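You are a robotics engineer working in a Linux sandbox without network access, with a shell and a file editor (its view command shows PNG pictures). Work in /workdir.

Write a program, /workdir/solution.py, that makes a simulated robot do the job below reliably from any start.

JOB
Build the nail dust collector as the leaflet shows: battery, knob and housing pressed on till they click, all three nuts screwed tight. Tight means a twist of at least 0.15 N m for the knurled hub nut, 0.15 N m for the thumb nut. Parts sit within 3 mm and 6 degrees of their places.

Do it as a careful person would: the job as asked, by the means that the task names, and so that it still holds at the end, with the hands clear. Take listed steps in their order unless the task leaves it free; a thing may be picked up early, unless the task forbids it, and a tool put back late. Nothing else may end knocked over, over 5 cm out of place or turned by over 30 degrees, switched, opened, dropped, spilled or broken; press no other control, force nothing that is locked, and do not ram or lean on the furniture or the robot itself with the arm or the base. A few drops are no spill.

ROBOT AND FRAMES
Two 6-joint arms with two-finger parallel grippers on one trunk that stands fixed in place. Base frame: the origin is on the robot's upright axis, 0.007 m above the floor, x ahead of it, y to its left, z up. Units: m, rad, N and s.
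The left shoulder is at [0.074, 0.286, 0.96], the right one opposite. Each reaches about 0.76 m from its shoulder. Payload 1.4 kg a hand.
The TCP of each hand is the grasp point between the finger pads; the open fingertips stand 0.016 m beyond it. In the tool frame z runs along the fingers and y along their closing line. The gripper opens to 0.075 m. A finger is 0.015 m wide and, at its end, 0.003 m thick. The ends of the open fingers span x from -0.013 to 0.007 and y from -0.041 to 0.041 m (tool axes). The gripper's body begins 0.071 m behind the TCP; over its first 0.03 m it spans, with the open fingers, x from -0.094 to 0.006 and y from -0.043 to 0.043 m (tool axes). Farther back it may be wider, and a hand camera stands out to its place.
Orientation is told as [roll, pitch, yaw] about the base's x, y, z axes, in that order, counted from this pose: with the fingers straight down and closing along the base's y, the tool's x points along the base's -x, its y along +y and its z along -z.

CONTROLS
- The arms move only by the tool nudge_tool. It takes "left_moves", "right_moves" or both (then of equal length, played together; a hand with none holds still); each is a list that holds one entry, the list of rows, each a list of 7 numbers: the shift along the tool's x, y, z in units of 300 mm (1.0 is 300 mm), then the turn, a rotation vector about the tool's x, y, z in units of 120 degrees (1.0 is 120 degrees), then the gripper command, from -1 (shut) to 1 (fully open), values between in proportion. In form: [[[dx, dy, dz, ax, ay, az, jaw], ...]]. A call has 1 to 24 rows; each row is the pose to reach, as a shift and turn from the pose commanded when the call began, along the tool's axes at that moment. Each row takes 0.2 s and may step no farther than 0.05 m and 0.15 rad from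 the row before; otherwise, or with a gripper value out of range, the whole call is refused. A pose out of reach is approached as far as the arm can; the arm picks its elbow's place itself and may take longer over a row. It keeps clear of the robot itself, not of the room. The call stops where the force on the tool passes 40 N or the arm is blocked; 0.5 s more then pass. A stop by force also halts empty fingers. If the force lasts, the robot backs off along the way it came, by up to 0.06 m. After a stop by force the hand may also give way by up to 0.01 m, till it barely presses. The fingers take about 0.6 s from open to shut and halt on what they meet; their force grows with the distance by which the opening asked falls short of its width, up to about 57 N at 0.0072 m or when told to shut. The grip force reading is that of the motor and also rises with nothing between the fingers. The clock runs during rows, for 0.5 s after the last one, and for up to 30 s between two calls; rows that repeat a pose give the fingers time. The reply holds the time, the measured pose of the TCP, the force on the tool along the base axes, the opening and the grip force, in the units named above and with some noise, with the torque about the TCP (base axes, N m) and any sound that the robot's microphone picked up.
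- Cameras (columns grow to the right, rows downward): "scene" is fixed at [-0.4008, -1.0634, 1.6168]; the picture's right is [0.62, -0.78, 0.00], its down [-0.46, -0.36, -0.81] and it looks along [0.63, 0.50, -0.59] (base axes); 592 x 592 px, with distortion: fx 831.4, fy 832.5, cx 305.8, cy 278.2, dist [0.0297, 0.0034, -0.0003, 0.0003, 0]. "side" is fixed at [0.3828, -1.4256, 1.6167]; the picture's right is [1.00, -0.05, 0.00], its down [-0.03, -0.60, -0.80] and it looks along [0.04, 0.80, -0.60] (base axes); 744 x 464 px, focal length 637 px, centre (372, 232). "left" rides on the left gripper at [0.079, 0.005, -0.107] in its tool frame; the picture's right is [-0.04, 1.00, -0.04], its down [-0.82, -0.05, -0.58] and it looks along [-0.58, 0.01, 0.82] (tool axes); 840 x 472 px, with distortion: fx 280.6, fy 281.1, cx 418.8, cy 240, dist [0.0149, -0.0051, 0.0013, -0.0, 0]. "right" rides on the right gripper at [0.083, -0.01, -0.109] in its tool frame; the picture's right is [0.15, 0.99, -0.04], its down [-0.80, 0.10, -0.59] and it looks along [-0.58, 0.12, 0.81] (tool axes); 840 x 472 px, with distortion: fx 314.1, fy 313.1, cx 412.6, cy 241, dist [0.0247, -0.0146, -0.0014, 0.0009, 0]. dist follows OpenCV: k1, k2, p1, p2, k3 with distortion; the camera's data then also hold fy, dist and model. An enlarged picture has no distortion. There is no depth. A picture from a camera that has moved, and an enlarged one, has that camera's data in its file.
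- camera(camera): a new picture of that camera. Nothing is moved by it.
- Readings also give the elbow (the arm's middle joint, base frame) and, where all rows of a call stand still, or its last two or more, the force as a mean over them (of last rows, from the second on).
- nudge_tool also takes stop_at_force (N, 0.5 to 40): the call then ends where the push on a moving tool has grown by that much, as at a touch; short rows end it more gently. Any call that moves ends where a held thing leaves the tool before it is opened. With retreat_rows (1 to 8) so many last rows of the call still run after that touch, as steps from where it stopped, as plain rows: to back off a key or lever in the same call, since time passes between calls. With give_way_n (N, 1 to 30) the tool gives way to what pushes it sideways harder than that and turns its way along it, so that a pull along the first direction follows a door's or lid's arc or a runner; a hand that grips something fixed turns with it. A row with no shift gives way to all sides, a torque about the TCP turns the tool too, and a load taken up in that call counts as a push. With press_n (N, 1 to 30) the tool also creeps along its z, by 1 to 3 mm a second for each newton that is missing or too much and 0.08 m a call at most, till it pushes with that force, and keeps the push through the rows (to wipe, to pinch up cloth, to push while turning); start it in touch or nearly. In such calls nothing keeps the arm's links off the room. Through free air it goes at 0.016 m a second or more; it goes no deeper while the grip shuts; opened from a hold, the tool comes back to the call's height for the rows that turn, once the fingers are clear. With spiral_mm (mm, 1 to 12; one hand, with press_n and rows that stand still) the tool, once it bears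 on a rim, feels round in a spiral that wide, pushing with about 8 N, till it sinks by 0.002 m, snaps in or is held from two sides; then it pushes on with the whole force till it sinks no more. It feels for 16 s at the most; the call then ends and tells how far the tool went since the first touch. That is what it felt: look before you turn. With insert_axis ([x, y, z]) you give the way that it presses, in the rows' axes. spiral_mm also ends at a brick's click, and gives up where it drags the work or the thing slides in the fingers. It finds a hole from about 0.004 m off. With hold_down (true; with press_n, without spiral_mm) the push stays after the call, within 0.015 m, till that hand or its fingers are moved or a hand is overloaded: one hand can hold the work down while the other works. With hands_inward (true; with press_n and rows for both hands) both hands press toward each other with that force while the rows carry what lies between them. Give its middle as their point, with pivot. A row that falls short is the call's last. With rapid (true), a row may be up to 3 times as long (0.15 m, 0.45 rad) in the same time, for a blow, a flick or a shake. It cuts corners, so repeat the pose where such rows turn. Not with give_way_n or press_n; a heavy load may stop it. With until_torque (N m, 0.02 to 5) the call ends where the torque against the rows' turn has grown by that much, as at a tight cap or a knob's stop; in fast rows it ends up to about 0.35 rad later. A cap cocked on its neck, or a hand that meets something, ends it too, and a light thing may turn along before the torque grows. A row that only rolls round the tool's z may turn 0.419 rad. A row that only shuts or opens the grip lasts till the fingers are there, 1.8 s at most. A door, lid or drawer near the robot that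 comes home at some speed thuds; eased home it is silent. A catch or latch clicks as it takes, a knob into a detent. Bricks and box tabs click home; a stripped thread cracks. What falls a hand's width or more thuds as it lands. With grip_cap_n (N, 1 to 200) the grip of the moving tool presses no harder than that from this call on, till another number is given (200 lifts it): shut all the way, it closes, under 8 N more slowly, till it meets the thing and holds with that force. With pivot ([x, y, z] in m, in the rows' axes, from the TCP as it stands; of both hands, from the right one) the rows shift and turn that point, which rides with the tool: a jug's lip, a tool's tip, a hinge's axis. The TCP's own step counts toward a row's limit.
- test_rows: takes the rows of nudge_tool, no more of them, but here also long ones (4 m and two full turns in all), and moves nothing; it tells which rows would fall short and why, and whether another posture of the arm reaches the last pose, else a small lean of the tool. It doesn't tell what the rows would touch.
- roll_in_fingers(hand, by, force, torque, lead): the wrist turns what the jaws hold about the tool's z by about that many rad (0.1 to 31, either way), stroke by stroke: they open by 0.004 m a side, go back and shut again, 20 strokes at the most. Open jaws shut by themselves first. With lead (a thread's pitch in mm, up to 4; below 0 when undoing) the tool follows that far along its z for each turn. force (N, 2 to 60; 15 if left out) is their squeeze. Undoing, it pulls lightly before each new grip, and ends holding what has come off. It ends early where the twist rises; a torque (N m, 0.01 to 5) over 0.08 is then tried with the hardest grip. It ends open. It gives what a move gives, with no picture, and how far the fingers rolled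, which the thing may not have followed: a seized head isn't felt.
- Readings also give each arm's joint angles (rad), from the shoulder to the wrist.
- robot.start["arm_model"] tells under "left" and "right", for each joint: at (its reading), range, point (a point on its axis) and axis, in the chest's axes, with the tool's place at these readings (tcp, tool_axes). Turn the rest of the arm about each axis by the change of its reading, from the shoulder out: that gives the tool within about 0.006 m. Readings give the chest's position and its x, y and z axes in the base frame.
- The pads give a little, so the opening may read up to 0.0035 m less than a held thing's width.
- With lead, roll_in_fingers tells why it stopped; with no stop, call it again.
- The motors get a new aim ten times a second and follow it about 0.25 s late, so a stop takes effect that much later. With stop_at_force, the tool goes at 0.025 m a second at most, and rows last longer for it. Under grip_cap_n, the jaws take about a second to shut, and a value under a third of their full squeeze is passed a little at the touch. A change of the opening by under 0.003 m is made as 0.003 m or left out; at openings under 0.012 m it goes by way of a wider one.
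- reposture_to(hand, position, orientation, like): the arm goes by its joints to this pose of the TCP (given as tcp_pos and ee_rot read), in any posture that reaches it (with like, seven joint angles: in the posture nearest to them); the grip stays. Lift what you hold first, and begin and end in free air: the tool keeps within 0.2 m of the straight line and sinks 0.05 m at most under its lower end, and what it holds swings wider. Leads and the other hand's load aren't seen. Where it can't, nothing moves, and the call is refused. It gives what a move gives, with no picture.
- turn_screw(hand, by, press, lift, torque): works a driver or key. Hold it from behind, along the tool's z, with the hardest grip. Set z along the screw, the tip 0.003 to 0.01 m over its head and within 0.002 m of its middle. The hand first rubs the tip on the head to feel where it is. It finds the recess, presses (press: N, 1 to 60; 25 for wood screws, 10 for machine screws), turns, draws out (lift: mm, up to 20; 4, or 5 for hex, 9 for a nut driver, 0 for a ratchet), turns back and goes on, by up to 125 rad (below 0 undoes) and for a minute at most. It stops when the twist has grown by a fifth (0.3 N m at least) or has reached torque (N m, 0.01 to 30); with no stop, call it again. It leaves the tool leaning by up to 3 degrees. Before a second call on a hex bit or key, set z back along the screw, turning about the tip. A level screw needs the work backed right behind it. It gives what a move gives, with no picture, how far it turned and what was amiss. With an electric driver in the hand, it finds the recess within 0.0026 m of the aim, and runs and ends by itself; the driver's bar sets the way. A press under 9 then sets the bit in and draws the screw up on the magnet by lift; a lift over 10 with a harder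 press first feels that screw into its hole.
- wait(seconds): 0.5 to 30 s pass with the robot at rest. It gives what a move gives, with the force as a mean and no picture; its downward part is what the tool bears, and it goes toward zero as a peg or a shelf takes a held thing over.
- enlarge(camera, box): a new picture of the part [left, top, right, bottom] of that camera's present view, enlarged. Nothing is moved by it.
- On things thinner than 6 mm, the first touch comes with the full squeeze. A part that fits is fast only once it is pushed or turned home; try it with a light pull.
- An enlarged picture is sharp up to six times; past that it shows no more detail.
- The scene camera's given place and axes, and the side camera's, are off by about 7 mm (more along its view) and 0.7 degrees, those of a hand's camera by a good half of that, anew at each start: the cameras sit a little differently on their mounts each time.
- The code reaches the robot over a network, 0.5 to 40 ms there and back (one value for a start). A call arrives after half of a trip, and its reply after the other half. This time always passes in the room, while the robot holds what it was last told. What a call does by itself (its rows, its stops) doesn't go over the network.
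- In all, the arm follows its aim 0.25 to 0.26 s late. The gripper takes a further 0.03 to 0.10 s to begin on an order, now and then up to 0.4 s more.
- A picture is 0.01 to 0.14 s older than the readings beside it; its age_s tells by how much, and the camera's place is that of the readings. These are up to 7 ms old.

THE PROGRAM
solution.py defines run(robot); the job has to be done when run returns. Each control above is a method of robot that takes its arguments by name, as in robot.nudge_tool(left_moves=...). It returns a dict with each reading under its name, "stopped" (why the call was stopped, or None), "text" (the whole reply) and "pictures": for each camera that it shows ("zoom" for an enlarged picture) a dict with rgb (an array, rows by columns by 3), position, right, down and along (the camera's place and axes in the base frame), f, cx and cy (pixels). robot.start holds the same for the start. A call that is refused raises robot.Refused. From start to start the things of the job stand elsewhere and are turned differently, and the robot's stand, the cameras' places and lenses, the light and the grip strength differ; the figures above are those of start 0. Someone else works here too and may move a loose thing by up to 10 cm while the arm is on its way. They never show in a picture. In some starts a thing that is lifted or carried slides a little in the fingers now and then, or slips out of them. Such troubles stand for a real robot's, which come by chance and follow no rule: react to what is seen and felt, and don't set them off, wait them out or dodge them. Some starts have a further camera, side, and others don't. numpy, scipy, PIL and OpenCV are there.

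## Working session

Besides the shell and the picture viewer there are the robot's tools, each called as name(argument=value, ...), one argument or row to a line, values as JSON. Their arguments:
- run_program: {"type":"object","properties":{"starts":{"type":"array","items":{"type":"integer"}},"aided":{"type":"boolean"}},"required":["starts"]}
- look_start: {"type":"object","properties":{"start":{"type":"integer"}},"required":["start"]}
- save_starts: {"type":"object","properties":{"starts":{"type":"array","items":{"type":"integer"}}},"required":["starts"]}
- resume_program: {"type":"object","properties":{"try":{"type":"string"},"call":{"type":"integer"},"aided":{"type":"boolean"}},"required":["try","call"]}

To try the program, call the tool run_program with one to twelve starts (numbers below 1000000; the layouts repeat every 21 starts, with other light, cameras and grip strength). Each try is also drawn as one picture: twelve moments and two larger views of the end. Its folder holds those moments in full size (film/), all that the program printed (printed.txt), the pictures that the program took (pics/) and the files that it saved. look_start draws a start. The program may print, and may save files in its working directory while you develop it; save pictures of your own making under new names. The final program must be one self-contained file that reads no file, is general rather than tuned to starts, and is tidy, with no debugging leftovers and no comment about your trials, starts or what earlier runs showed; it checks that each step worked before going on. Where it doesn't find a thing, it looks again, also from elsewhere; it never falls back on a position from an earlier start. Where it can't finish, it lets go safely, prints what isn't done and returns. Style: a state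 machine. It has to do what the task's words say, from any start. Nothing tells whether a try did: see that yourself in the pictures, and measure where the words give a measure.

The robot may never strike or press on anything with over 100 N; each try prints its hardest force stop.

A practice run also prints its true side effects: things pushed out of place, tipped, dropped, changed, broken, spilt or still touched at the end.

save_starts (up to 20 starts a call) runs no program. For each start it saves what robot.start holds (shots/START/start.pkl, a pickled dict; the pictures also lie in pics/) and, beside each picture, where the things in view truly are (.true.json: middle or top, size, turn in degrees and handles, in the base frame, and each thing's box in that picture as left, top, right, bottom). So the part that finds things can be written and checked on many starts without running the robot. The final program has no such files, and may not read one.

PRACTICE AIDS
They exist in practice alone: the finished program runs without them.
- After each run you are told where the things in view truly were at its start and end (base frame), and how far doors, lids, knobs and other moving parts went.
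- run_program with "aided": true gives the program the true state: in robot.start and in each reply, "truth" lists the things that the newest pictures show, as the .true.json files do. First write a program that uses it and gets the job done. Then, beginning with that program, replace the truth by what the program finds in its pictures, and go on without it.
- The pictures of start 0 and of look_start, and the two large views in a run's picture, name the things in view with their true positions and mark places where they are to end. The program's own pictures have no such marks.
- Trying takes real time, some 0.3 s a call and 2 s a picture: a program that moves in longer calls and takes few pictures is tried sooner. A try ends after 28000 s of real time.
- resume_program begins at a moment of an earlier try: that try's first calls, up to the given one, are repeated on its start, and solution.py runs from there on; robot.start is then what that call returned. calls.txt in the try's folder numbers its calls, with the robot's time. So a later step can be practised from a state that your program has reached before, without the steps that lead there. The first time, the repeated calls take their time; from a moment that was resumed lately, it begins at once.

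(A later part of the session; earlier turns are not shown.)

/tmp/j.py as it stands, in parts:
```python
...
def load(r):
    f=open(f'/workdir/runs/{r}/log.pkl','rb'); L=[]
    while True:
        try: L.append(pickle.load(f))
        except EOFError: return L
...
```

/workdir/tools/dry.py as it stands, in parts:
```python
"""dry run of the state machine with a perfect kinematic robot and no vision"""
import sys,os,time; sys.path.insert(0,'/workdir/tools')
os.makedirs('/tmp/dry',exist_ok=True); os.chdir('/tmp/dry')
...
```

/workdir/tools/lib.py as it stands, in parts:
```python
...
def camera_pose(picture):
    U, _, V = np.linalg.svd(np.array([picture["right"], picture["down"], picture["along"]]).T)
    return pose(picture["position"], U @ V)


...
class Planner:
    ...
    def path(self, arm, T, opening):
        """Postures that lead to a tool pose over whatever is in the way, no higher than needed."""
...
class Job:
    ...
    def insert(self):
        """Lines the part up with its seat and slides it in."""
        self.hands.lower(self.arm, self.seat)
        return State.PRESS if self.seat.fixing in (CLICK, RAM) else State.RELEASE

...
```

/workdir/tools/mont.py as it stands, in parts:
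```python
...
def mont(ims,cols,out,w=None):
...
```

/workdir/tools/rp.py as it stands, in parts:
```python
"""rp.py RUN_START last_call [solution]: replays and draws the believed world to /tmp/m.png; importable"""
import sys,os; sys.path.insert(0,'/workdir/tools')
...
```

run_program(
  starts=[333,334,335,337,338,339,340,341,343,344,345,357],
)

```text
start 333: the program ran to its end; ended at 1490 s after 1105 calls; force stops 0; side effects: none; picture: runs/039_start333/film.png
truly, at the start (base frame, m): collector chassis middle [0.609, -0.088, 0.755], turned -97.0 degrees; fan damper middle [0.473, 0.191, 0.747], turned 14.0 degrees; fan damper middle [0.404, 0.092, 0.739], turned 74.0 degrees; fan damper middle [0.443, 0.241, 0.747], turned 7.0 degrees; fan damper middle [0.396, 0.013, 0.739], turned 68.0 degrees; fan motor middle [0.515, 0.099, 0.765], turned -44.0 degrees; impeller middle [0.66, 0.083, 0.751], turned -138.0 degrees; pleated filter middle [0.638, -0.293, 0.755], turned 82.0 degrees; top grille middle [0.638, -0.457, 0.751], turned -46.0 degrees; battery pack middle [0.415, -0.275, 0.756], turned 180.0 degrees; speed knob middle [0.433, -0.119, 0.742], turned -177.0 degrees; knurled hub nut middle [0.51, -0.241, 0.748], turned -156.0 degrees; fan housing middle [0.566, 0.243, 0.785], turned 102.0 degrees; thumb nut middle [0.471, -0.274, 0.748], turned -176.0 degrees; thumb nut middle [0.435, -0.552, 0.74], turned -125.0 degrees; fan board middle [0.546, 0.182, 0.738], turned -81.0 degrees
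truly, at the end (base frame, m): collector chassis middle [0.499, -0.092, 0.755], turned -89.0 degrees; fan damper middle [0.46, -0.104, 0.751], turned -67.0 degrees; fan damper middle [0.535, -0.025, 0.751], turned 96.0 degrees; fan damper middle [0.538, -0.102, 0.751], turned -55.0 degrees; fan damper middle [0.458, -0.028, 0.751], turned 65.0 degrees; fan motor middle [0.498, -0.065, 0.779], turned -89.0 degrees; impeller middle [0.497, -0.065, 0.782], turned 180.0 degrees; pleated filter middle [0.498, -0.065, 0.819], turned 91.0 degrees; top grille middle [0.499, -0.066, 0.826], turned 91.0 degrees; battery pack middle [0.525, -0.156, 0.773], turned -89.0 degrees; speed knob middle [0.466, -0.158, 0.775], turned -170.0 degrees; knurled hub nut middle [0.498, -0.065, 0.796], turned -159.0 degrees; fan housing middle [0.498, -0.065, 0.789], turned 91.0 degrees; thumb nut middle [0.566, -0.063, 0.827], turned 146.0 degrees; thumb nut middle [0.43, -0.066, 0.827], turned -114.0 degrees; fan board middle [0.546, 0.182, 0.738], turned -81.0 degrees
The dust collector is built.

start 334: the program ran to its end; ended at 1440 s after 1104 calls; force stops 0; side effects: none; picture: runs/039_start334/film.png
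truly, at the start (base frame, m): collector chassis middle [0.507, -0.207, 0.752], turned -93.0 degrees; fan damper middle [0.34, 0.068, 0.744], turned -16.0 degrees; fan damper middle [0.362, 0.105, 0.744], turned 15.0 degrees; fan damper middle [0.644, -0.12, 0.736], turned 107.0 degrees; fan damper middle [0.52, 0.247, 0.736], turned -138.0 degrees; fan motor middle [0.374, -0.274, 0.753], turned -179.0 degrees; impeller middle [0.566, -0.024, 0.747], turned 89.0 degrees; pleated filter middle [0.575, -0.395, 0.751], turned 169.0 degrees; top grille middle [0.626, -0.546, 0.747], turned -172.0 degrees; battery pack middle [0.39, -0.432, 0.755], turned 84.0 degrees; speed knob middle [0.323, -0.447, 0.739], turned -74.0 degrees; knurled hub nut middle [0.338, -0.609, 0.737], turned 118.0 degrees; fan housing middle [0.532, 0.109, 0.781], turned -176.0 degrees; thumb nut middle [0.659, -0.265, 0.737], turned -177.0 degrees; thumb nut middle [0.486, -0.693, 0.737], turned 93.0 degrees; filter board middle [0.505, -0.473, 0.735], turned -88.0 degrees
truly, at the end (base frame, m): collector chassis middle [0.489, -0.201, 0.752], turned -102.0 degrees; fan damper middle [0.539, -0.146, 0.747], turned -81.0 degrees; fan damper middle [0.45, -0.204, 0.747], turned 20.0 degrees; fan damper middle [0.466, -0.13, 0.747], turned 106.0 degrees; fan damper middle [0.524, -0.22, 0.747], turned 70.0 degrees; fan motor middle [0.495, -0.175, 0.775], turned 167.0 degrees; impeller middle [0.495, -0.175, 0.778], turned 62.0 degrees; pleated filter middle [0.495, -0.176, 0.814], turned -103.0 degrees; top grille middle [0.494, -0.176, 0.821], turned -103.0 degrees; battery pack middle [0.499, -0.269, 0.769], turned -102.0 degrees; speed knob middle [0.442, -0.256, 0.771], turned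 -87.0 degrees; knurled hub nut middle [0.495, -0.175, 0.792], turned 11.0 degrees; fan housing middle [0.495, -0.175, 0.785], turned 77.0 degrees; thumb nut middle [0.56, -0.19, 0.822], turned -40.0 degrees; thumb nut middle [0.43, -0.16, 0.822], turned -6.0 degrees; filter board middle [0.505, -0.473, 0.735], turned -88.0 degrees
The dust collector is built.

start 335: the program ran to its end; ended at 1397 s after 1318 calls; force stops 0; side effects: none; picture: runs/039_start335/film.png
truly, at the start (base frame, m): collector chassis middle [0.535, -0.209, 0.764], turned -85.0 degrees; fan damper middle [0.538, 0.107, 0.755], turned -119.0 degrees; fan damper middle [0.469, 0.153, 0.755], turned 83.0 degrees; fan damper middle [0.58, 0.251, 0.747], turned -54.0 degrees; fan damper middle [0.431, -0.101, 0.747], turned 143.0 degrees; fan motor middle [0.518, -0.005, 0.774], turned -30.0 degrees; impeller middle [0.665, -0.008, 0.759], turned -63.0 degrees; pleated filter middle [0.448, -0.392, 0.763], turned 12.0 degrees; top grille middle [0.493, -0.554, 0.759], turned 21.0 degrees; battery pack middle [0.337, -0.339, 0.767], turned 158.0 degrees; speed knob middle [0.385, -0.185, 0.75], turned -105.0 degrees; knurled hub nut middle [0.315, -0.561, 0.756], turned 81.0 degrees; fan housing middle [0.718, 0.104, 0.795], turned -95.0 degrees; thumb nut middle [0.278, -0.471, 0.748], turned -5.0 degrees; thumb nut middle [0.36, -0.519, 0.756], turned -96.0 degrees; filter board middle [0.462, -0.482, 0.746], turned -95.0 degrees
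truly, at the end (base frame, m): collector chassis middle [0.536, -0.209, 0.764], turned -85.0 degrees; fan damper middle [0.57, -0.137, 0.759], turned -146.0 degrees; fan damper middle [0.497, -0.225, 0.759], turned 37.0 degrees; fan damper middle [0.577, -0.217, 0.759], turned -137.0 degrees; fan damper middle [0.489, -0.144, 0.759], turned 146.0 degrees; fan motor middle [0.534, -0.181, 0.788], turned -85.0 degrees; impeller middle [0.534, -0.181, 0.792], turned -71.0 degrees; pleated filter middle [0.448, -0.392, 0.763], turned 12.0 degrees; top grille middle [0.491, -0.544, 0.759], turned -92.0 degrees; battery pack middle [0.568, -0.275, 0.782], turned -85.0 degrees; speed knob middle [0.506, -0.28, 0.784], turned -97.0 degrees; knurled hub nut middle [0.534, -0.181, 0.807], turned 44.0 degrees; fan housing middle [0.544, -0.18, 0.799], turned -85.0 degrees; thumb nut middle [0.278, -0.471, 0.748], turned -5.0 degrees; thumb nut middle [0.36, -0.519, 0.756], turned -96.0 degrees; filter board middle [0.462, -0.482, 0.746], turned -95.0 degrees
INSERT: the housing did not go into its seat
CHECK: the housing does not sit in its place
PRESS: no click was heard under the grille
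PRESS: no click was heard under the grille
PRESS: no click was heard under the grille
PRESS: no click was heard under the grille
PRESS: no click was heard under the grille
PRESS: no click was heard under the grille
PRESS: no click was heard under the grille
PRESS: no click was heard under the grille
PRESS: no click was heard under the grille
Not done: grille used crosswise to press the housing home; filter put in place; grille put in place; thumb nut screwed tight; thumb nut screwed tight.

start 337: the program ran to its end; ended at 1403 s after 1116 calls; force stops 0; side effects: none; picture: runs/039_start337/film.png
truly, at the start (base frame, m): collector chassis middle [0.595, -0.165, 0.769], turned -85.0 degrees; fan damper middle [0.39, 0.033, 0.762], turned 138.0 degrees; fan damper middle [0.34, 0.22, 0.754], turned -130.0 degrees; fan damper middle [0.469, 0.363, 0.754], turned 167.0 degrees; fan damper middle [0.405, 0.273, 0.754], turned -132.0 degrees; fan motor middle [0.452, -0.219, 0.771], turned -13.0 degrees; impeller middle [0.483, 0.04, 0.765], turned 70.0 degrees; pleated filter middle [0.671, -0.353, 0.769], turned 91.0 degrees; top grille middle [0.677, -0.501, 0.765], turned 12.0 degrees; battery pack middle [0.415, -0.33, 0.77], turned -173.0 degrees; speed knob middle [0.424, -0.111, 0.756], turned -150.0 degrees; knurled hub nut middle [0.504, -0.584, 0.762], turned -157.0 degrees; fan housing middle [0.567, 0.185, 0.8], turned -80.0 degrees; thumb nut middle [0.593, -0.627, 0.755], turned 60.0 degrees; thumb nut middle [0.459, -0.5, 0.763], turned -103.0 degrees; fan board middle [0.534, 0.112, 0.752], turned -84.0 degrees
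truly, at the end (base frame, m): collector chassis middle [0.506, -0.181, 0.769], turned -86.0 degrees; fan damper middle [0.463, -0.119, 0.765], turned 130.0 degrees; fan damper middle [0.539, -0.113, 0.765], turned 175.0 degrees; fan damper middle [0.546, -0.19, 0.765], turned 96.0 degrees; fan damper middle [0.469, -0.196, 0.765], turned -91.0 degrees; fan motor middle [0.504, -0.154, 0.793], turned 4.0 degrees; impeller middle [0.504, -0.155, 0.796], turned 63.0 degrees; pleated filter middle [0.504, -0.154, 0.833], turned 94.0 degrees; top grille middle [0.504, -0.154, 0.839], turned 94.0 degrees; battery pack middle [0.536, -0.244, 0.787], turned -86.0 degrees; speed knob middle [0.477, -0.248, 0.789], turned -116.0 degrees; knurled hub nut middle [0.504, -0.154, 0.81], turned 135.0 degrees; fan housing middle [0.504, -0.154, 0.803], turned -86.0 degrees; thumb nut middle [0.572, -0.149, 0.841], turned -42.0 degrees; thumb nut middle [0.437, -0.159, 0.841], turned 146.0 degrees; fan board middle [0.534, 0.112, 0.752], turned -84.0 degrees
The dust collector is built.

start 338: the program ran to its end; ended at 1358 s after 1088 calls; force stops 0; side effects: none; picture: runs/039_start338/film.png
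truly, at the start (base frame, m): collector chassis middle [0.498, -0.21, 0.764], turned -99.0 degrees; fan damper middle [0.379, -0.095, 0.749], turned 70.0 degrees; fan damper middle [0.344, -0.218, 0.749], turned 175.0 degrees; fan damper middle [0.356, 0.141, 0.749], turned 153.0 degrees; fan damper middle [0.346, -0.034, 0.756], turned 99.0 degrees; fan motor middle [0.42, 0.026, 0.774], turned -180.0 degrees; impeller middle [0.584, -0.043, 0.76], turned 90.0 degrees; pleated filter middle [0.484, -0.396, 0.764], turned 74.0 degrees; top grille middle [0.469, -0.62, 0.76], turned -144.0 degrees; battery pack middle [0.238, -0.509, 0.764], turned 169.0 degrees; speed knob middle [0.312, -0.255, 0.751], turned 59.0 degrees; knurled hub nut middle [0.291, -0.417, 0.757], turned -159.0 degrees; fan housing middle [0.588, 0.146, 0.794], turned -100.0 degrees; thumb nut middle [0.385, -0.235, 0.749], turned 51.0 degrees; thumb nut middle [0.312, -0.655, 0.749], turned -85.0 degrees; fan board middle [0.52, 0.069, 0.747], turned -101.0 degrees
truly, at the end (base frame, m): collector chassis middle [0.498, -0.209, 0.764], turned -99.0 degrees; fan damper middle [0.471, -0.139, 0.76], turned 75.0 degrees; fan damper middle [0.546, -0.151, 0.76], turned 138.0 degrees; fan damper middle [0.534, -0.226, 0.76], turned 98.0 degrees; fan damper middle [0.459, -0.215, 0.76], turned 88.0 degrees; fan motor middle [0.502, -0.183, 0.787], turned 170.0 degrees; impeller middle [0.502, -0.183, 0.791], turned 80.0 degrees; pleated filter middle [0.502, -0.182, 0.827], turned 81.0 degrees; top grille middle [0.502, -0.182, 0.834], turned 81.0 degrees; battery pack middle [0.513, -0.277, 0.781], turned 81.0 degrees; speed knob middle [0.454, -0.268, 0.783], turned 77.0 degrees; knurled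 hub nut middle [0.502, -0.183, 0.805], turned -95.0 degrees; fan housing middle [0.502, -0.183, 0.798], turned -99.0 degrees; thumb nut middle [0.436, -0.173, 0.835], turned 169.0 degrees; thumb nut middle [0.569, -0.193, 0.835], turned -45.0 degrees; filter board middle [0.418, -0.472, 0.747], turned -101.0 degrees
The dust collector is built.

start 339: the program ran to its end; ended at 534 s after 479 calls; force stops 0; side effects: dust battery on the floor; picture: runs/039_start339/film.png
truly, at the start (base frame, m): collector chassis middle [0.487, -0.101, 0.761], turned -106.0 degrees; fan damper middle [0.406, 0.32, 0.754], turned 113.0 degrees; fan damper middle [0.646, 0.112, 0.746], turned 78.0 degrees; fan damper middle [0.426, 0.407, 0.745], turned -28.0 degrees; fan damper middle [0.365, 0.334, 0.754], turned -177.0 degrees; fan motor middle [0.379, 0.145, 0.771], turned 79.0 degrees; impeller middle [0.502, 0.082, 0.757], turned -161.0 degrees; pleated filter middle [0.326, -0.073, 0.752], turned -102.0 degrees; top grille middle [0.461, -0.5, 0.757], turned -65.0 degrees; battery pack middle [0.214, -0.383, 0.763], turned 168.0 degrees; speed knob middle [0.338, -0.35, 0.756], turned 81.0 degrees; knurled hub nut middle [0.387, -0.29, 0.754], turned -177.0 degrees; fan housing middle [0.579, 0.219, 0.791], turned 32.0 degrees; thumb nut middle [0.281, -0.55, 0.746], turned -38.0 degrees; thumb nut middle [0.373, -0.238, 0.755], turned -83.0 degrees; fan board middle [0.491, 0.177, 0.744], turned -100.0 degrees
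truly, at the end (base frame, m): collector chassis middle [0.487, -0.101, 0.761], turned -106.0 degrees; fan damper middle [0.406, 0.32, 0.754], turned 113.0 degrees; fan damper middle [0.646, 0.112, 0.746], turned 78.0 degrees; fan damper middle [0.426, 0.407, 0.745], turned -28.0 degrees; fan damper middle [0.365, 0.334, 0.754], turned -177.0 degrees; fan motor middle [0.379, 0.145, 0.771], turned 79.0 degrees; impeller middle [0.502, 0.082, 0.757], turned -161.0 degrees; pleated filter middle [0.326, -0.073, 0.752], turned -102.0 degrees; top grille middle [0.461, -0.5, 0.757], turned -65.0 degrees; battery pack middle [0.141, -0.275, 0.022], turned -10.0 degrees; speed knob middle [0.436, -0.153, 0.78], turned 125.0 degrees; knurled hub nut middle [0.387, -0.29, 0.754], turned -177.0 degrees; fan housing middle [0.579, 0.219, 0.791], turned 32.0 degrees; thumb nut middle [0.281, -0.55, 0.746], turned -38.0 degrees; thumb nut middle [0.373, -0.238, 0.755], turned -83.0 degrees; filter board middle [0.384, -0.36, 0.744], turned -102.0 degrees
GRASP: the battery has slid between the fingers
GRASP: no way to go on with this part
UNCOVER: no battery is in sight and in reach
UNCOVER: no battery is in sight and in reach
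UNCOVER: no battery is in sight and in reach
UNCOVER: no battery is in sight and in reach
UNCOVER: no battery is in sight and in reach
UNCOVER: no battery is in sight and in reach
UNCOVER: no battery is in sight and in reach
Not done: battery pressed on till it clicks; damper put in place; damper put in place; damper put in place; damper put in place; motor put in place; impeller put in place; hub nut screwed tight; housing put in place; grille used crosswise to press the housing home; filter put in place; grille put in place; thumb nut screwed tight; thumb nut screwed tight.

start 340: the program ran to its end; ended at 1283 s after 989 calls; force stops 0; side effects: none; picture: runs/039_start340/film.png
truly, at the start (base frame, m): collector chassis middle [0.467, -0.175, 0.754], turned -81.0 degrees; fan damper middle [0.348, -0.048, 0.748], turned -39.0 degrees; fan damper middle [0.272, 0.083, 0.748], turned -9.0 degrees; fan damper middle [0.321, 0.247, 0.739], turned 123.0 degrees; fan damper middle [0.28, -0.001, 0.748], turned 99.0 degrees; fan motor middle [0.305, -0.166, 0.756], turned -120.0 degrees; impeller middle [0.502, 0.009, 0.751], turned 10.0 degrees; pleated filter middle [0.524, -0.373, 0.754], turned 6.0 degrees; top grille middle [0.567, -0.52, 0.751], turned -70.0 degrees; battery pack middle [0.439, -0.394, 0.758], turned -72.0 degrees; speed knob middle [0.294, -0.464, 0.741], turned -3.0 degrees; knurled hub nut middle [0.363, -0.294, 0.74], turned 122.0 degrees; fan housing middle [0.508, 0.148, 0.784], turned 25.0 degrees; thumb nut middle [0.397, -0.666, 0.74], turned 132.0 degrees; thumb nut middle [0.528, -0.653, 0.74], turned 153.0 degrees; fan board middle [0.408, 0.078, 0.738], turned -82.0 degrees
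truly, at the end (base frame, m): collector chassis middle [0.467, -0.172, 0.754], turned -86.0 degrees; fan damper middle [0.425, -0.112, 0.75], turned -48.0 degrees; fan damper middle [0.431, -0.186, 0.75], turned -33.0 degrees; fan damper middle [0.505, -0.18, 0.75], turned 53.0 degrees; fan damper middle [0.499, -0.106, 0.75], turned 45.0 degrees; fan motor middle [0.465, -0.146, 0.777], turned -86.0 degrees; impeller middle [0.465, -0.147, 0.78], turned 2.0 degrees; pleated filter middle [0.465, -0.147, 0.816], turned 94.0 degrees; top grille middle [0.466, -0.147, 0.822], turned -86.0 degrees; battery pack middle [0.496, -0.233, 0.771], turned -86.0 degrees; speed knob middle [0.439, -0.237, 0.773], turned 31.0 degrees; knurled hub nut middle [0.465, -0.146, 0.794], turned -38.0 degrees; fan housing middle [0.465, -0.146, 0.787], turned -86.0 degrees; thumb nut middle [0.4, -0.151, 0.823], turned -71.0 degrees; thumb nut middle [0.531, -0.141, 0.823], turned -49.0 degrees; fan board middle [0.408, 0.078, 0.738], turned -82.0 degrees
The dust collector is built.

start 341: the program ran to its end; ended at 1390 s after 1136 calls; force stops 0; side effects: none; picture: runs/039_start341/film.png
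truly, at the start (base frame, m): collector chassis middle [0.502, -0.073, 0.767], turned -97.0 degrees; fan damper middle [0.324, 0.218, 0.752], turned 134.0 degrees; fan damper middle [0.537, 0.378, 0.752], turned 109.0 degrees; fan damper middle [0.377, 0.271, 0.76], turned 11.0 degrees; fan damper middle [0.401, -0.021, 0.752], turned 4.0 degrees; fan motor middle [0.39, 0.077, 0.777], turned -138.0 degrees; impeller middle [0.594, 0.112, 0.764], turned -43.0 degrees; pleated filter middle [0.564, -0.301, 0.767], turned 149.0 degrees; top grille middle [0.557, -0.461, 0.764], turned 44.0 degrees; battery pack middle [0.347, -0.451, 0.771], turned -127.0 degrees; speed knob middle [0.338, -0.391, 0.763], turned -123.0 degrees; knurled hub nut middle [0.625, -0.071, 0.752], turned -79.0 degrees; fan housing middle [0.536, 0.255, 0.798], turned -172.0 degrees; thumb nut middle [0.282, -0.526, 0.753], turned 160.0 degrees; thumb nut middle [0.423, -0.55, 0.753], turned -107.0 degrees; filter board middle [0.467, -0.345, 0.751], turned -108.0 degrees
truly, at the end (base frame, m): collector chassis middle [0.498, -0.068, 0.767], turned -102.0 degrees; fan damper middle [0.549, -0.012, 0.763], turned 85.0 degrees; fan damper middle [0.533, -0.088, 0.763], turned -27.0 degrees; fan damper middle [0.458, -0.072, 0.763], turned -21.0 degrees; fan damper middle [0.474, 0.003, 0.763], turned 16.0 degrees; fan motor middle [0.503, -0.042, 0.791], turned -103.0 degrees; impeller middle [0.504, -0.042, 0.794], turned -119.0 degrees; pleated filter middle [0.504, -0.042, 0.831], turned -102.0 degrees; top grille middle [0.504, -0.042, 0.837], turned 78.0 degrees; battery pack middle [0.508, -0.137, 0.785], turned 78.0 degrees; speed knob middle [0.45, -0.125, 0.787], turned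 165.0 degrees; knurled hub nut middle [0.503, -0.042, 0.809], turned 134.0 degrees; fan housing middle [0.503, -0.042, 0.801], turned 78.0 degrees; thumb nut middle [0.437, -0.028, 0.839], turned 133.0 degrees; thumb nut middle [0.57, -0.056, 0.839], turned 141.0 degrees; filter board middle [0.467, -0.345, 0.751], turned -108.0 degrees
The dust collector is built.

start 343: the program ran to its end; ended at 1558 s after 1175 calls; force stops 0; side effects: none; picture: runs/039_start343/film.png
truly, at the start (base frame, m): collector chassis middle [0.562, -0.171, 0.757], turned -90.0 degrees; fan damper middle [0.355, -0.058, 0.742], turned -118.0 degrees; fan damper middle [0.357, 0.195, 0.742], turned 32.0 degrees; fan damper middle [0.379, 0.244, 0.75], turned -15.0 degrees; fan damper middle [0.351, -0.154, 0.742], turned -34.0 degrees; fan motor middle [0.457, 0.031, 0.767], turned 51.0 degrees; impeller middle [0.592, 0.026, 0.753], turned -120.0 degrees; pleated filter middle [0.601, -0.382, 0.757], turned 78.0 degrees; top grille middle [0.562, -0.567, 0.753], turned 81.0 degrees; battery pack middle [0.411, -0.061, 0.757], turned -112.0 degrees; speed knob middle [0.393, -0.245, 0.744], turned 106.0 degrees; knurled hub nut middle [0.449, -0.168, 0.742], turned 60.0 degrees; fan housing middle [0.555, 0.186, 0.787], turned -29.0 degrees; thumb nut middle [0.408, -0.453, 0.751], turned 34.0 degrees; thumb nut middle [0.526, -0.352, 0.751], turned 8.0 degrees; fan board middle [0.518, 0.117, 0.741], turned -91.0 degrees
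truly, at the end (base frame, m): collector chassis middle [0.484, -0.185, 0.757], turned -93.0 degrees; fan damper middle [0.524, -0.124, 0.753], turned -146.0 degrees; fan damper middle [0.447, -0.195, 0.753], turned 48.0 degrees; fan damper middle [0.521, -0.198, 0.753], turned -84.0 degrees; fan damper middle [0.45, -0.12, 0.753], turned -7.0 degrees; fan motor middle [0.485, -0.159, 0.78], turned -3.0 degrees; impeller middle [0.486, -0.159, 0.783], turned -154.0 degrees; pleated filter middle [0.485, -0.16, 0.819], turned 86.0 degrees; top grille middle [0.485, -0.159, 0.825], turned 85.0 degrees; battery pack middle [0.505, -0.249, 0.775], turned -93.0 degrees; speed knob middle [0.448, -0.246, 0.776], turned 100.0 degrees; knurled hub nut middle [0.485, -0.159, 0.797], turned 2.0 degrees; fan housing middle [0.485, -0.159, 0.79], turned -94.0 degrees; thumb nut middle [0.551, -0.164, 0.826], turned -21.0 degrees; thumb nut middle [0.42, -0.154, 0.826], turned -63.0 degrees; filter board middle [0.517, -0.468, 0.741], turned -96.0 degrees
APPROACH: the damper is not where it was expected
CARRY: the left arm was stopped: stopped in row 8 (left hand): the held thing left the tool; the commanded pose is now the measured one
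The dust collector is built.

start 344: the program ran to its end; ended at 1414 s after 1073 calls; force stops 0; side effects: none; picture: runs/039_start344/film.png
truly, at the start (base frame, m): collector chassis middle [0.458, -0.297, 0.767], turned -100.0 degrees; fan damper middle [0.322, 0.093, 0.75], turned 139.0 degrees; fan damper middle [0.61, -0.04, 0.758], turned 45.0 degrees; fan damper middle [0.353, 0.03, 0.758], turned 175.0 degrees; fan damper middle [0.392, 0.068, 0.758], turned 107.0 degrees; fan motor middle [0.442, 0.207, 0.774], turned -111.0 degrees; impeller middle [0.5, -0.092, 0.762], turned -126.0 degrees; pleated filter middle [0.475, -0.52, 0.766], turned -17.0 degrees; top grille middle [0.455, -0.674, 0.762], turned 168.0 degrees; battery pack middle [0.274, -0.438, 0.77], turned 77.0 degrees; speed knob middle [0.344, -0.271, 0.753], turned 100.0 degrees; knurled hub nut middle [0.225, -0.571, 0.759], turned -25.0 degrees; fan housing middle [0.558, 0.064, 0.799], turned 77.0 degrees; thumb nut middle [0.339, -0.333, 0.751], turned -51.0 degrees; thumb nut middle [0.214, -0.644, 0.759], turned 88.0 degrees; fan board middle [0.488, 0.003, 0.749], turned -103.0 degrees
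truly, at the end (base frame, m): collector chassis middle [0.458, -0.297, 0.767], turned -100.0 degrees; fan damper middle [0.496, -0.316, 0.762], turned 86.0 degrees; fan damper middle [0.43, -0.222, 0.762], turned 21.0 degrees; fan damper middle [0.51, -0.235, 0.762], turned 122.0 degrees; fan damper middle [0.416, -0.301, 0.762], turned 30.0 degrees; fan motor middle [0.463, -0.269, 0.792], turned 169.0 degrees; impeller middle [0.464, -0.269, 0.795], turned -132.0 degrees; pleated filter middle [0.463, -0.269, 0.834], turned -100.0 degrees; top grille middle [0.463, -0.269, 0.841], turned -100.0 degrees; battery pack middle [0.472, -0.369, 0.786], turned 80.0 degrees; speed knob middle [0.41, -0.358, 0.787], turned 95.0 degrees; knurled hub nut middle [0.463, -0.269, 0.811], turned -20.0 degrees; fan housing middle [0.463, -0.269, 0.803], turned 80.0 degrees; thumb nut middle [0.392, -0.256, 0.843], turned -52.0 degrees; thumb nut middle [0.534, -0.282, 0.843], turned 45.0 degrees; filter board middle [0.366, -0.564, 0.749], turned -108.0 degrees
The dust collector is built.

start 345: the program ran to its end; ended at 1592 s after 1170 calls; force stops 0; side effects: none; picture: runs/039_start345/film.png
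truly, at the start (base frame, m): collector chassis middle [0.535, -0.074, 0.76], turned -88.0 degrees; fan damper middle [0.479, 0.384, 0.744], turned 44.0 degrees; fan damper middle [0.56, 0.353, 0.744], turned -161.0 degrees; fan damper middle [0.381, 0.165, 0.744], turned 59.0 degrees; fan damper middle [0.653, -0.023, 0.744], turned -109.0 degrees; fan motor middle [0.486, 0.13, 0.769], turned -21.0 degrees; impeller middle [0.642, 0.08, 0.756], turned -135.0 degrees; pleated filter middle [0.553, -0.337, 0.76], turned 95.0 degrees; top grille middle [0.525, -0.481, 0.756], turned -112.0 degrees; battery pack middle [0.432, -0.236, 0.755], turned -10.0 degrees; speed knob middle [0.438, 0.018, 0.747], turned 24.0 degrees; knurled hub nut middle [0.371, -0.264, 0.745], turned 51.0 degrees; fan housing middle [0.617, 0.244, 0.789], turned -165.0 degrees; thumb nut middle [0.437, -0.172, 0.745], turned 39.0 degrees; thumb nut middle [0.378, -0.344, 0.754], turned -86.0 degrees; fan board middle [0.556, 0.188, 0.743], turned -93.0 degrees
truly, at the end (base frame, m): collector chassis middle [0.534, -0.073, 0.76], turned -90.0 degrees; fan damper middle [0.571, -0.084, 0.756], turned -29.0 degrees; fan damper middle [0.496, -0.084, 0.756], turned -136.0 degrees; fan damper middle [0.497, -0.01, 0.756], turned 35.0 degrees; fan damper middle [0.572, -0.01, 0.756], turned -82.0 degrees; fan motor middle [0.534, -0.047, 0.783], turned -91.0 degrees; impeller middle [0.534, -0.047, 0.786], turned -167.0 degrees; pleated filter middle [0.534, -0.048, 0.821], turned 90.0 degrees; top grille middle [0.533, -0.048, 0.828], turned -90.0 degrees; battery pack middle [0.558, -0.137, 0.777], turned 90.0 degrees; speed knob middle [0.5, -0.136, 0.779], turned 42.0 degrees;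 knurled hub nut middle [0.534, -0.047, 0.8], turned -39.0 degrees; fan housing middle [0.534, -0.047, 0.793], turned 90.0 degrees; thumb nut middle [0.6, -0.047, 0.829], turned 153.0 degrees; thumb nut middle [0.468, -0.047, 0.829], turned 31.0 degrees; filter board middle [0.489, -0.406, 0.743], turned -87.0 degrees
The dust collector is built.

start 357: the program ran to its end; ended at 1330 s after 1223 calls; force stops 0; side effects: none; picture: runs/039_start357/film.png
truly, at the start (base frame, m): collector chassis middle [0.565, -0.288, 0.754], turned -107.0 degrees; fan damper middle [0.756, -0.055, 0.739], turned -82.0 degrees; fan damper middle [0.556, 0.006, 0.746], turned -6.0 degrees; fan damper middle [0.554, 0.148, 0.739], turned -147.0 degrees; fan damper middle [0.421, -0.034, 0.739], turned -46.0 degrees; fan motor middle [0.448, -0.166, 0.76], turned 7.0 degrees; impeller middle [0.632, -0.132, 0.749], turned 14.0 degrees; pleated filter middle [0.545, -0.539, 0.753], turned 84.0 degrees; top grille middle [0.481, -0.704, 0.749], turned 137.0 degrees; battery pack middle [0.378, -0.294, 0.75], turned 25.0 degrees; speed knob middle [0.327, -0.73, 0.741], turned 180.0 degrees; knurled hub nut middle [0.431, -0.337, 0.739], turned -26.0 degrees; fan housing middle [0.661, 0.008, 0.784], turned 86.0 degrees; thumb nut middle [0.334, -0.645, 0.747], turned -168.0 degrees; thumb nut middle [0.35, -0.396, 0.739], turned 42.0 degrees; filter board middle [0.474, -0.575, 0.737], turned -110.0 degrees
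truly, at the end (base frame, m): collector chassis middle [0.469, -0.302, 0.754], turned -108.0 degrees; fan damper middle [0.502, -0.325, 0.75], turned -81.0 degrees; fan damper middle [0.526, -0.252, 0.75], turned 0.0 degrees; fan damper middle [0.429, -0.301, 0.75], turned -174.0 degrees; fan damper middle [0.453, -0.228, 0.75], turned -87.0 degrees; fan motor middle [0.476, -0.276, 0.767], turned 88.0 degrees; impeller middle [0.475, -0.276, 0.771], turned 42.0 degrees; pleated filter middle [0.545, -0.539, 0.753], turned 84.0 degrees; top grille middle [0.536, -0.048, 0.749], turned 164.0 degrees; battery pack middle [0.473, -0.372, 0.772], turned 72.0 degrees; speed knob middle [0.416, -0.354, 0.774], turned -120.0 degrees; knurled hub nut middle [0.476, -0.276, 0.785], turned -177.0 degrees; fan housing middle [0.478, -0.277, 0.79], turned 73.0 degrees; thumb nut middle [0.334, -0.645, 0.747], turned -168.0 degrees; thumb nut middle [0.35, -0.396, 0.739], turned 42.0 degrees
APPROACH: the battery is not where it was expected
INSERT: the hub nut could not be lined up
CHECK: the housing does not sit in its place
PRESS: no click was heard under the grille
PRESS: no click was heard under the grille
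PRESS: no click was heard under the grille
PRESS: no click was heard under the grille
PRESS: no click was heard under the grille
PRESS: no click was heard under the grille
PRESS: no click was heard under the grille
PRESS: no click was heard under the grille
PRESS: no click was heard under the grille
Not done: grille used crosswise to press the housing home; filter put in place; grille put in place; thumb nut screwed tight; thumb nut screwed tight.
```

```bash
cd /workdir && cp solution.py solution_v6_plain.py && cp -r src src_v6 && ./b exp/dev.py; ls runs/039_start339/pics/*.png | wc -l; ls runs/039_start339/pics/*.png | tail -3; ls runs/039_start357/pics/*.png | wc -l; ls runs/039_start335/pics/*.png | wc -l; cat tools/mont.py; cat tools/rlog.py; cat runs/039_start339/pics/050_zoom.json 2>/dev/null | head -30
```

```text
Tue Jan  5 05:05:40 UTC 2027
327
runs/039_start339/pics/520_zoom.png
runs/039_start339/pics/521_zoom.png
runs/039_start339/pics/522_zoom.png
468
528
import sys,cv2,numpy as np
def mont(ims,cols,out,w=None):
    ims=[cv2.imread(i) if isinstance(i,str) else i for i in ims]
    if w: ims=[cv2.resize(i,(w,int(i.shape[0]*w/i.shape[1])),interpolation=cv2.INTER_AREA if w<i.shape[1] else cv2.INTER_CUBIC) for i in ims]
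    W=max(i.shape[1] for i in ims)
    rows=[]
    for k in range(0,len(ims),cols):
        L=ims[k:k+cols]; H=max(i.shape[0] for i in L)
        R=np.zeros((H,W*cols,3),np.uint8)
        for j,i in enumerate(L): R[:i.shape[0],j*W:j*W+i.shape[1]]=i
        rows.append(R)
    cv2.imwrite(out,np.vstack(rows))
if __name__=='__main__':
    mont(sys.argv[4:],int(sys.argv[2]),sys.argv[1],int(sys.argv[3]) or None)
import pickle,glob,cv2,numpy as np,os
def load(d):
    """list of (name,kw,reply); picture dicts get 'file' and the last readings as 'read'."""
    if not os.path.isdir(d): d='/workdir/runs/'+d
    L=[];f=open(d+'/log.pkl','rb')
    while 1:
        try:L.append(pickle.load(f))
        except Exception:break
    files=[x for x in sorted(glob.glob(d+'/pics/*.png'),key=lambda x:int(os.path.basename(x).split('_')[0]))]
    first=[x for x in files if os.path.basename(x).startswith('000_')]; files=[x for x in files if x not in first]
    n=sum(len(r['pictures']) for _,_,r in L[1:])
    files=files[max(0,len(files)-n):]
    k=0;last=L[0][2]
    for i,(n,kw,r) in enumerate(L):
        if 'time' in r: last=r
        for c,p in r['pictures'].items():
            if i==0: p['file']=d+f'/pics/000_{c}.png'; p['cam']=c
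            else: p['file']=files[k] if k<len(files) else None;k+=1; p['cam']=kw.get('camera',c)
            p['read']=last; p['i']=i
    return L
def pic(L,i): return list(L[i][2]['pictures'].values())[0]
def byname(d):
    D={}
    for l in open('/workdir/runs/'+d+('/my.txt' if os.path.exists('/workdir/runs/'+d+'/my.txt') else '/printed.txt')):
        w=l.split('[')[0].split()
        if w and w[0].isdigit(): D.setdefault(' '.join(w[1:]) if '[' in l else w[1],[]).append(int(w[0]))
    return D
```

run_program(
  starts=[335,339,357],
  aided=true,
)

```text
start 335: the program ran to its end; ended at 1558 s after 1159 calls; force stops 0; side effects: none; picture: runs/040_start335/film.png
truly, at the start (base frame, m): collector chassis middle [0.535, -0.209, 0.764], turned -85.0 degrees; fan damper middle [0.538, 0.107, 0.755], turned -119.0 degrees; fan damper middle [0.469, 0.153, 0.755], turned 83.0 degrees; fan damper middle [0.58, 0.251, 0.747], turned -54.0 degrees; fan damper middle [0.431, -0.101, 0.747], turned 143.0 degrees; fan motor middle [0.518, -0.005, 0.774], turned -30.0 degrees; impeller middle [0.665, -0.008, 0.759], turned -63.0 degrees; pleated filter middle [0.448, -0.392, 0.763], turned 12.0 degrees; top grille middle [0.493, -0.554, 0.759], turned 21.0 degrees; battery pack middle [0.337, -0.339, 0.767], turned 158.0 degrees; speed knob middle [0.385, -0.185, 0.75], turned -105.0 degrees; knurled hub nut middle [0.315, -0.561, 0.756], turned 81.0 degrees; fan housing middle [0.718, 0.104, 0.795], turned -95.0 degrees; thumb nut middle [0.278, -0.471, 0.748], turned -5.0 degrees; thumb nut middle [0.36, -0.519, 0.756], turned -96.0 degrees; filter board middle [0.462, -0.482, 0.746], turned -95.0 degrees
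truly, at the end (base frame, m): collector chassis middle [0.537, -0.208, 0.764], turned -86.0 degrees; fan damper middle [0.573, -0.137, 0.759], turned -155.0 degrees; fan damper middle [0.498, -0.223, 0.759], turned 86.0 degrees; fan damper middle [0.578, -0.217, 0.759], turned -113.0 degrees; fan damper middle [0.492, -0.142, 0.759], turned 141.0 degrees; fan motor middle [0.535, -0.18, 0.788], turned -87.0 degrees; impeller middle [0.535, -0.18, 0.792], turned -58.0 degrees; pleated filter middle [0.535, -0.179, 0.83], turned 94.0 degrees; top grille middle [0.535, -0.181, 0.837], turned -86.0 degrees; battery pack middle [0.568, -0.274, 0.782], turned -86.0 degrees; speed knob middle [0.506, -0.278, 0.784], turned -100.0 degrees; knurled hub nut middle [0.535, -0.18, 0.807], turned 45.0 degrees; fan housing middle [0.535, -0.18, 0.799], turned -86.0 degrees; thumb nut middle [0.464, -0.184, 0.839], turned -32.0 degrees; thumb nut middle [0.607, -0.175, 0.839], turned -144.0 degrees; filter board middle [0.462, -0.482, 0.746], turned -95.0 degrees
The dust collector is built.

start 339: the program ran to its end; ended at 1394 s after 1096 calls; force stops 0; side effects: none; picture: runs/040_start339/film.png
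truly, at the start (base frame, m): collector chassis middle [0.487, -0.101, 0.761], turned -106.0 degrees; fan damper middle [0.406, 0.32, 0.754], turned 113.0 degrees; fan damper middle [0.646, 0.112, 0.746], turned 78.0 degrees; fan damper middle [0.426, 0.407, 0.745], turned -28.0 degrees; fan damper middle [0.365, 0.334, 0.754], turned -177.0 degrees; fan motor middle [0.379, 0.145, 0.771], turned 79.0 degrees; impeller middle [0.502, 0.082, 0.757], turned -161.0 degrees; pleated filter middle [0.326, -0.073, 0.752], turned -102.0 degrees; top grille middle [0.461, -0.5, 0.757], turned -65.0 degrees; battery pack middle [0.214, -0.383, 0.763], turned 168.0 degrees; speed knob middle [0.338, -0.35, 0.756], turned 81.0 degrees; knurled hub nut middle [0.387, -0.29, 0.754], turned -177.0 degrees; fan housing middle [0.579, 0.219, 0.791], turned 32.0 degrees; thumb nut middle [0.281, -0.55, 0.746], turned -38.0 degrees; thumb nut middle [0.373, -0.238, 0.755], turned -83.0 degrees; fan board middle [0.491, 0.177, 0.744], turned -100.0 degrees
truly, at the end (base frame, m): collector chassis middle [0.487, -0.101, 0.761], turned -108.0 degrees; fan damper middle [0.47, -0.028, 0.757], turned 80.0 degrees; fan damper middle [0.519, -0.123, 0.757], turned -160.0 degrees; fan damper middle [0.447, -0.1, 0.757], turned -77.0 degrees; fan damper middle [0.542, -0.051, 0.757], turned 174.0 degrees; fan motor middle [0.495, -0.075, 0.784], turned 72.0 degrees; impeller middle [0.495, -0.076, 0.787], turned 177.0 degrees; pleated filter middle [0.495, -0.076, 0.824], turned -107.0 degrees; top grille middle [0.494, -0.075, 0.83], turned -108.0 degrees; battery pack middle [0.49, -0.169, 0.778], turned 72.0 degrees; speed knob middle [0.434, -0.151, 0.78], turned 123.0 degrees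; knurled hub nut middle [0.495, -0.075, 0.802], turned -92.0 degrees; fan housing middle [0.495, -0.075, 0.794], turned -108.0 degrees; thumb nut middle [0.559, -0.096, 0.832], turned 57.0 degrees; thumb nut middle [0.431, -0.055, 0.832], turned -18.0 degrees; filter board middle [0.384, -0.36, 0.744], turned -102.0 degrees
The dust collector is built.

start 357: the program ran to its end; ended at 1573 s after 1198 calls; force stops 0; side effects: none; picture: runs/040_start357/film.png
truly, at the start (base frame, m): collector chassis middle [0.565, -0.288, 0.754], turned -107.0 degrees; fan damper middle [0.756, -0.055, 0.739], turned -82.0 degrees; fan damper middle [0.556, 0.006, 0.746], turned -6.0 degrees; fan damper middle [0.554, 0.148, 0.739], turned -147.0 degrees; fan damper middle [0.421, -0.034, 0.739], turned -46.0 degrees; fan motor middle [0.448, -0.166, 0.76], turned 7.0 degrees; impeller middle [0.632, -0.132, 0.749], turned 14.0 degrees; pleated filter middle [0.545, -0.539, 0.753], turned 84.0 degrees; top grille middle [0.481, -0.704, 0.749], turned 137.0 degrees; battery pack middle [0.378, -0.294, 0.75], turned 25.0 degrees; speed knob middle [0.327, -0.73, 0.741], turned 180.0 degrees; knurled hub nut middle [0.431, -0.337, 0.739], turned -26.0 degrees; fan housing middle [0.661, 0.008, 0.784], turned 86.0 degrees; thumb nut middle [0.334, -0.645, 0.747], turned -168.0 degrees; thumb nut middle [0.35, -0.396, 0.739], turned 42.0 degrees; filter board middle [0.474, -0.575, 0.737], turned -110.0 degrees
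truly, at the end (base frame, m): collector chassis middle [0.473, -0.301, 0.754], turned -110.0 degrees; fan damper middle [0.506, -0.325, 0.75], turned -114.0 degrees; fan damper middle [0.531, -0.251, 0.75], turned -13.0 degrees; fan damper middle [0.432, -0.299, 0.75], turned -148.0 degrees; fan damper middle [0.458, -0.226, 0.75], turned -58.0 degrees; fan motor middle [0.482, -0.275, 0.778], turned 70.0 degrees; impeller middle [0.482, -0.275, 0.781], turned 38.0 degrees; pleated filter middle [0.482, -0.275, 0.818], turned 70.0 degrees; top grille middle [0.482, -0.275, 0.825], turned 70.0 degrees; battery pack middle [0.475, -0.371, 0.772], turned 70.0 degrees; speed knob middle [0.418, -0.351, 0.774], turned -138.0 degrees; knurled hub nut middle [0.482, -0.275, 0.796], turned 151.0 degrees; fan housing middle [0.482, -0.275, 0.788], turned 70.0 degrees; thumb nut middle [0.546, -0.298, 0.826], turned 52.0 degrees; thumb nut middle [0.418, -0.252, 0.826], turned -97.0 degrees
The dust collector is built.
```

```bash
cd /workdir && cat > tools/plain.py <<'EOF'
"""plain.py RUN_START cols width first last [step]: pictures of a try without logs, by call number"""
import sys,glob,os,json,cv2; sys.path.insert(0,'/workdir/tools')
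from mont import mont
def pics(name):
    r,s=name.split('_'); d=f'/workdir/runs/{r}_start{s}'
    files=sorted((f for f in glob.glob(d+'/pics/*_zoom.png')),key=lambda x:int(os.path.basename(x).split('_')[0]))
    calls=[l.split() for l in open(d+'/calls.txt')]; E=[(int(c[0]),float(c[1])) for c in calls if c[3]=='enlarge']
    assert len(E)==len(files),(len(E),len(files))
    return [(n,t,f) for (n,t),f in zip(E,files)]
if __name__=='__main__':
    P=pics(sys.argv[1]); a=sys.argv[4:]
    if a[0]=='list':
        for n,t,f in P:
            if int(a[1])<=n<=int(a[2]): j=json.load(open(f[:-3]+'json')); print(n,t,j.get('position'),j.get('along'),j.get('f'))
        sys.exit()
    sel=[p for p in P if int(a[0])<=p[0]<=int(a[1])][::int(a[2]) if len(a)>2 else 1] if ',' not in a[0] else [p for p in P if str(p[0]) in a[0].split(',')]
    ims=[]
    for n,t,f in sel:
        im=cv2.imread(f); cv2.putText(im,f'{n}',(5,45),0,1.6,(0,0,255),3); ims.append(im)
    mont(ims,int(sys.argv[2]),'/tmp/m.png',int(sys.argv[3])); print(len(ims))
EOF
python tools/plain.py 039_339 5 380 78 150; python tools/plain.py 039_339 5 380 list 78 150
```

```text
33
78 71.3 [0.3473, -0.1798, 0.9045] [0.658, 0.2933, -0.6935] 639.5
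80 74.9 [0.2114, -0.3585, 1.0021] [0.1097, -0.1234, -0.9863] 663.6
82 80.2 [0.185, -0.3844, 0.955] [0.2457, 0.0866, -0.9655] 891.6
84 83.4 [0.187, -0.3885, 0.9094] [0.2419, 0.092, -0.9659] 647.1
88 87.2 [0.1858, -0.3913, 0.9314] [0.2528, 0.0978, -0.9626] 621.9
89 87.3 [0.1858, -0.3913, 0.9313] [0.2529, 0.0979, -0.9626] 621.9
90 87.4 [0.1858, -0.3913, 0.9313] [0.2529, 0.0979, -0.9626] 293.4
98 95.8 [0.1353, 0.2927, 1.1221] [0.7814, -0.2179, -0.5848] 263.9
99 95.8 [0.1858, -0.391, 0.9908] [0.2553, 0.0976, -0.962] 270.5
100 95.8 [0.7496, -0.9882, 1.8146] [-0.3057, 0.6277, -0.7159] 732.4
101 95.8 [-0.3545, -0.807, 1.8147] [0.5308, 0.4796, -0.6988] 637.4
102 96.7 [0.1858, -0.391, 0.9909] [0.2556, 0.0972, -0.9619] 854.7
104 101.2 [0.1875, -0.3877, 0.9954] [0.2248, 0.0844, -0.9707] 666.0
106 105.1 [0.1883, -0.3885, 0.9558] [0.2162, 0.0845, -0.9727] 892.2
108 108.4 [0.1866, -0.3895, 0.9073] [0.228, 0.0906, -0.9695] 634.3
112 112.2 [0.1878, -0.3885, 0.9325] [0.229, 0.0942, -0.9688] 623.8
129 127.3 [0.1353, 0.2927, 1.1221] [0.7813, -0.2179, -0.5849] 263.9
130 127.3 [0.1896, -0.3894, 0.9666] [0.2297, 0.0922, -0.9689] 270.5
131 127.3 [0.7496, -0.9882, 1.8146] [-0.3057, 0.6277, -0.7159] 732.4
132 127.4 [-0.3545, -0.807, 1.8147] [0.5308, 0.4796, -0.6988] 637.4
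133 131.5 [0.1895, -0.3894, 0.9668] [0.231, 0.0916, -0.9686] 1090.9
134 135.2 [0.1353, 0.2927, 1.1221] [0.7813, -0.2179, -0.5849] 1584.2
135 137.7 [0.1895, -0.3894, 0.9668] [0.231, 0.0916, -0.9686] 1072.0
138 146.0 [0.1935, 0.1673, 1.1501] [0.4823, -0.7078, -0.5162] 263.9
139 146.0 [0.216, -0.2811, 1.1413] [0.7648, 0.2521, -0.593] 270.5
140 146.0 [0.7496, -0.9882, 1.8146] [-0.3057, 0.6277, -0.7159] 732.4
141 146.0 [-0.3545, -0.807, 1.8147] [0.5308, 0.4796, -0.6988] 637.4
142 148.6 [0.1935, 0.1673, 1.1501] [0.4824, -0.7078, -0.5162] 1567.5
143 151.2 [0.1935, 0.1673, 1.1501] [0.4824, -0.7078, -0.5162] 1589.3
146 157.0 [0.1949, 0.1844, 1.1342] [0.4198, -0.5524, -0.7201] 263.9
147 157.0 [0.1944, -0.3355, 1.128] [0.6346, 0.0066, -0.7728] 270.5
148 157.0 [0.7496, -0.9882, 1.8146] [-0.3057, 0.6277, -0.7159] 732.4
149 157.0 [-0.3545, -0.807, 1.8147] [0.5308, 0.4796, -0.6988] 637.4
```

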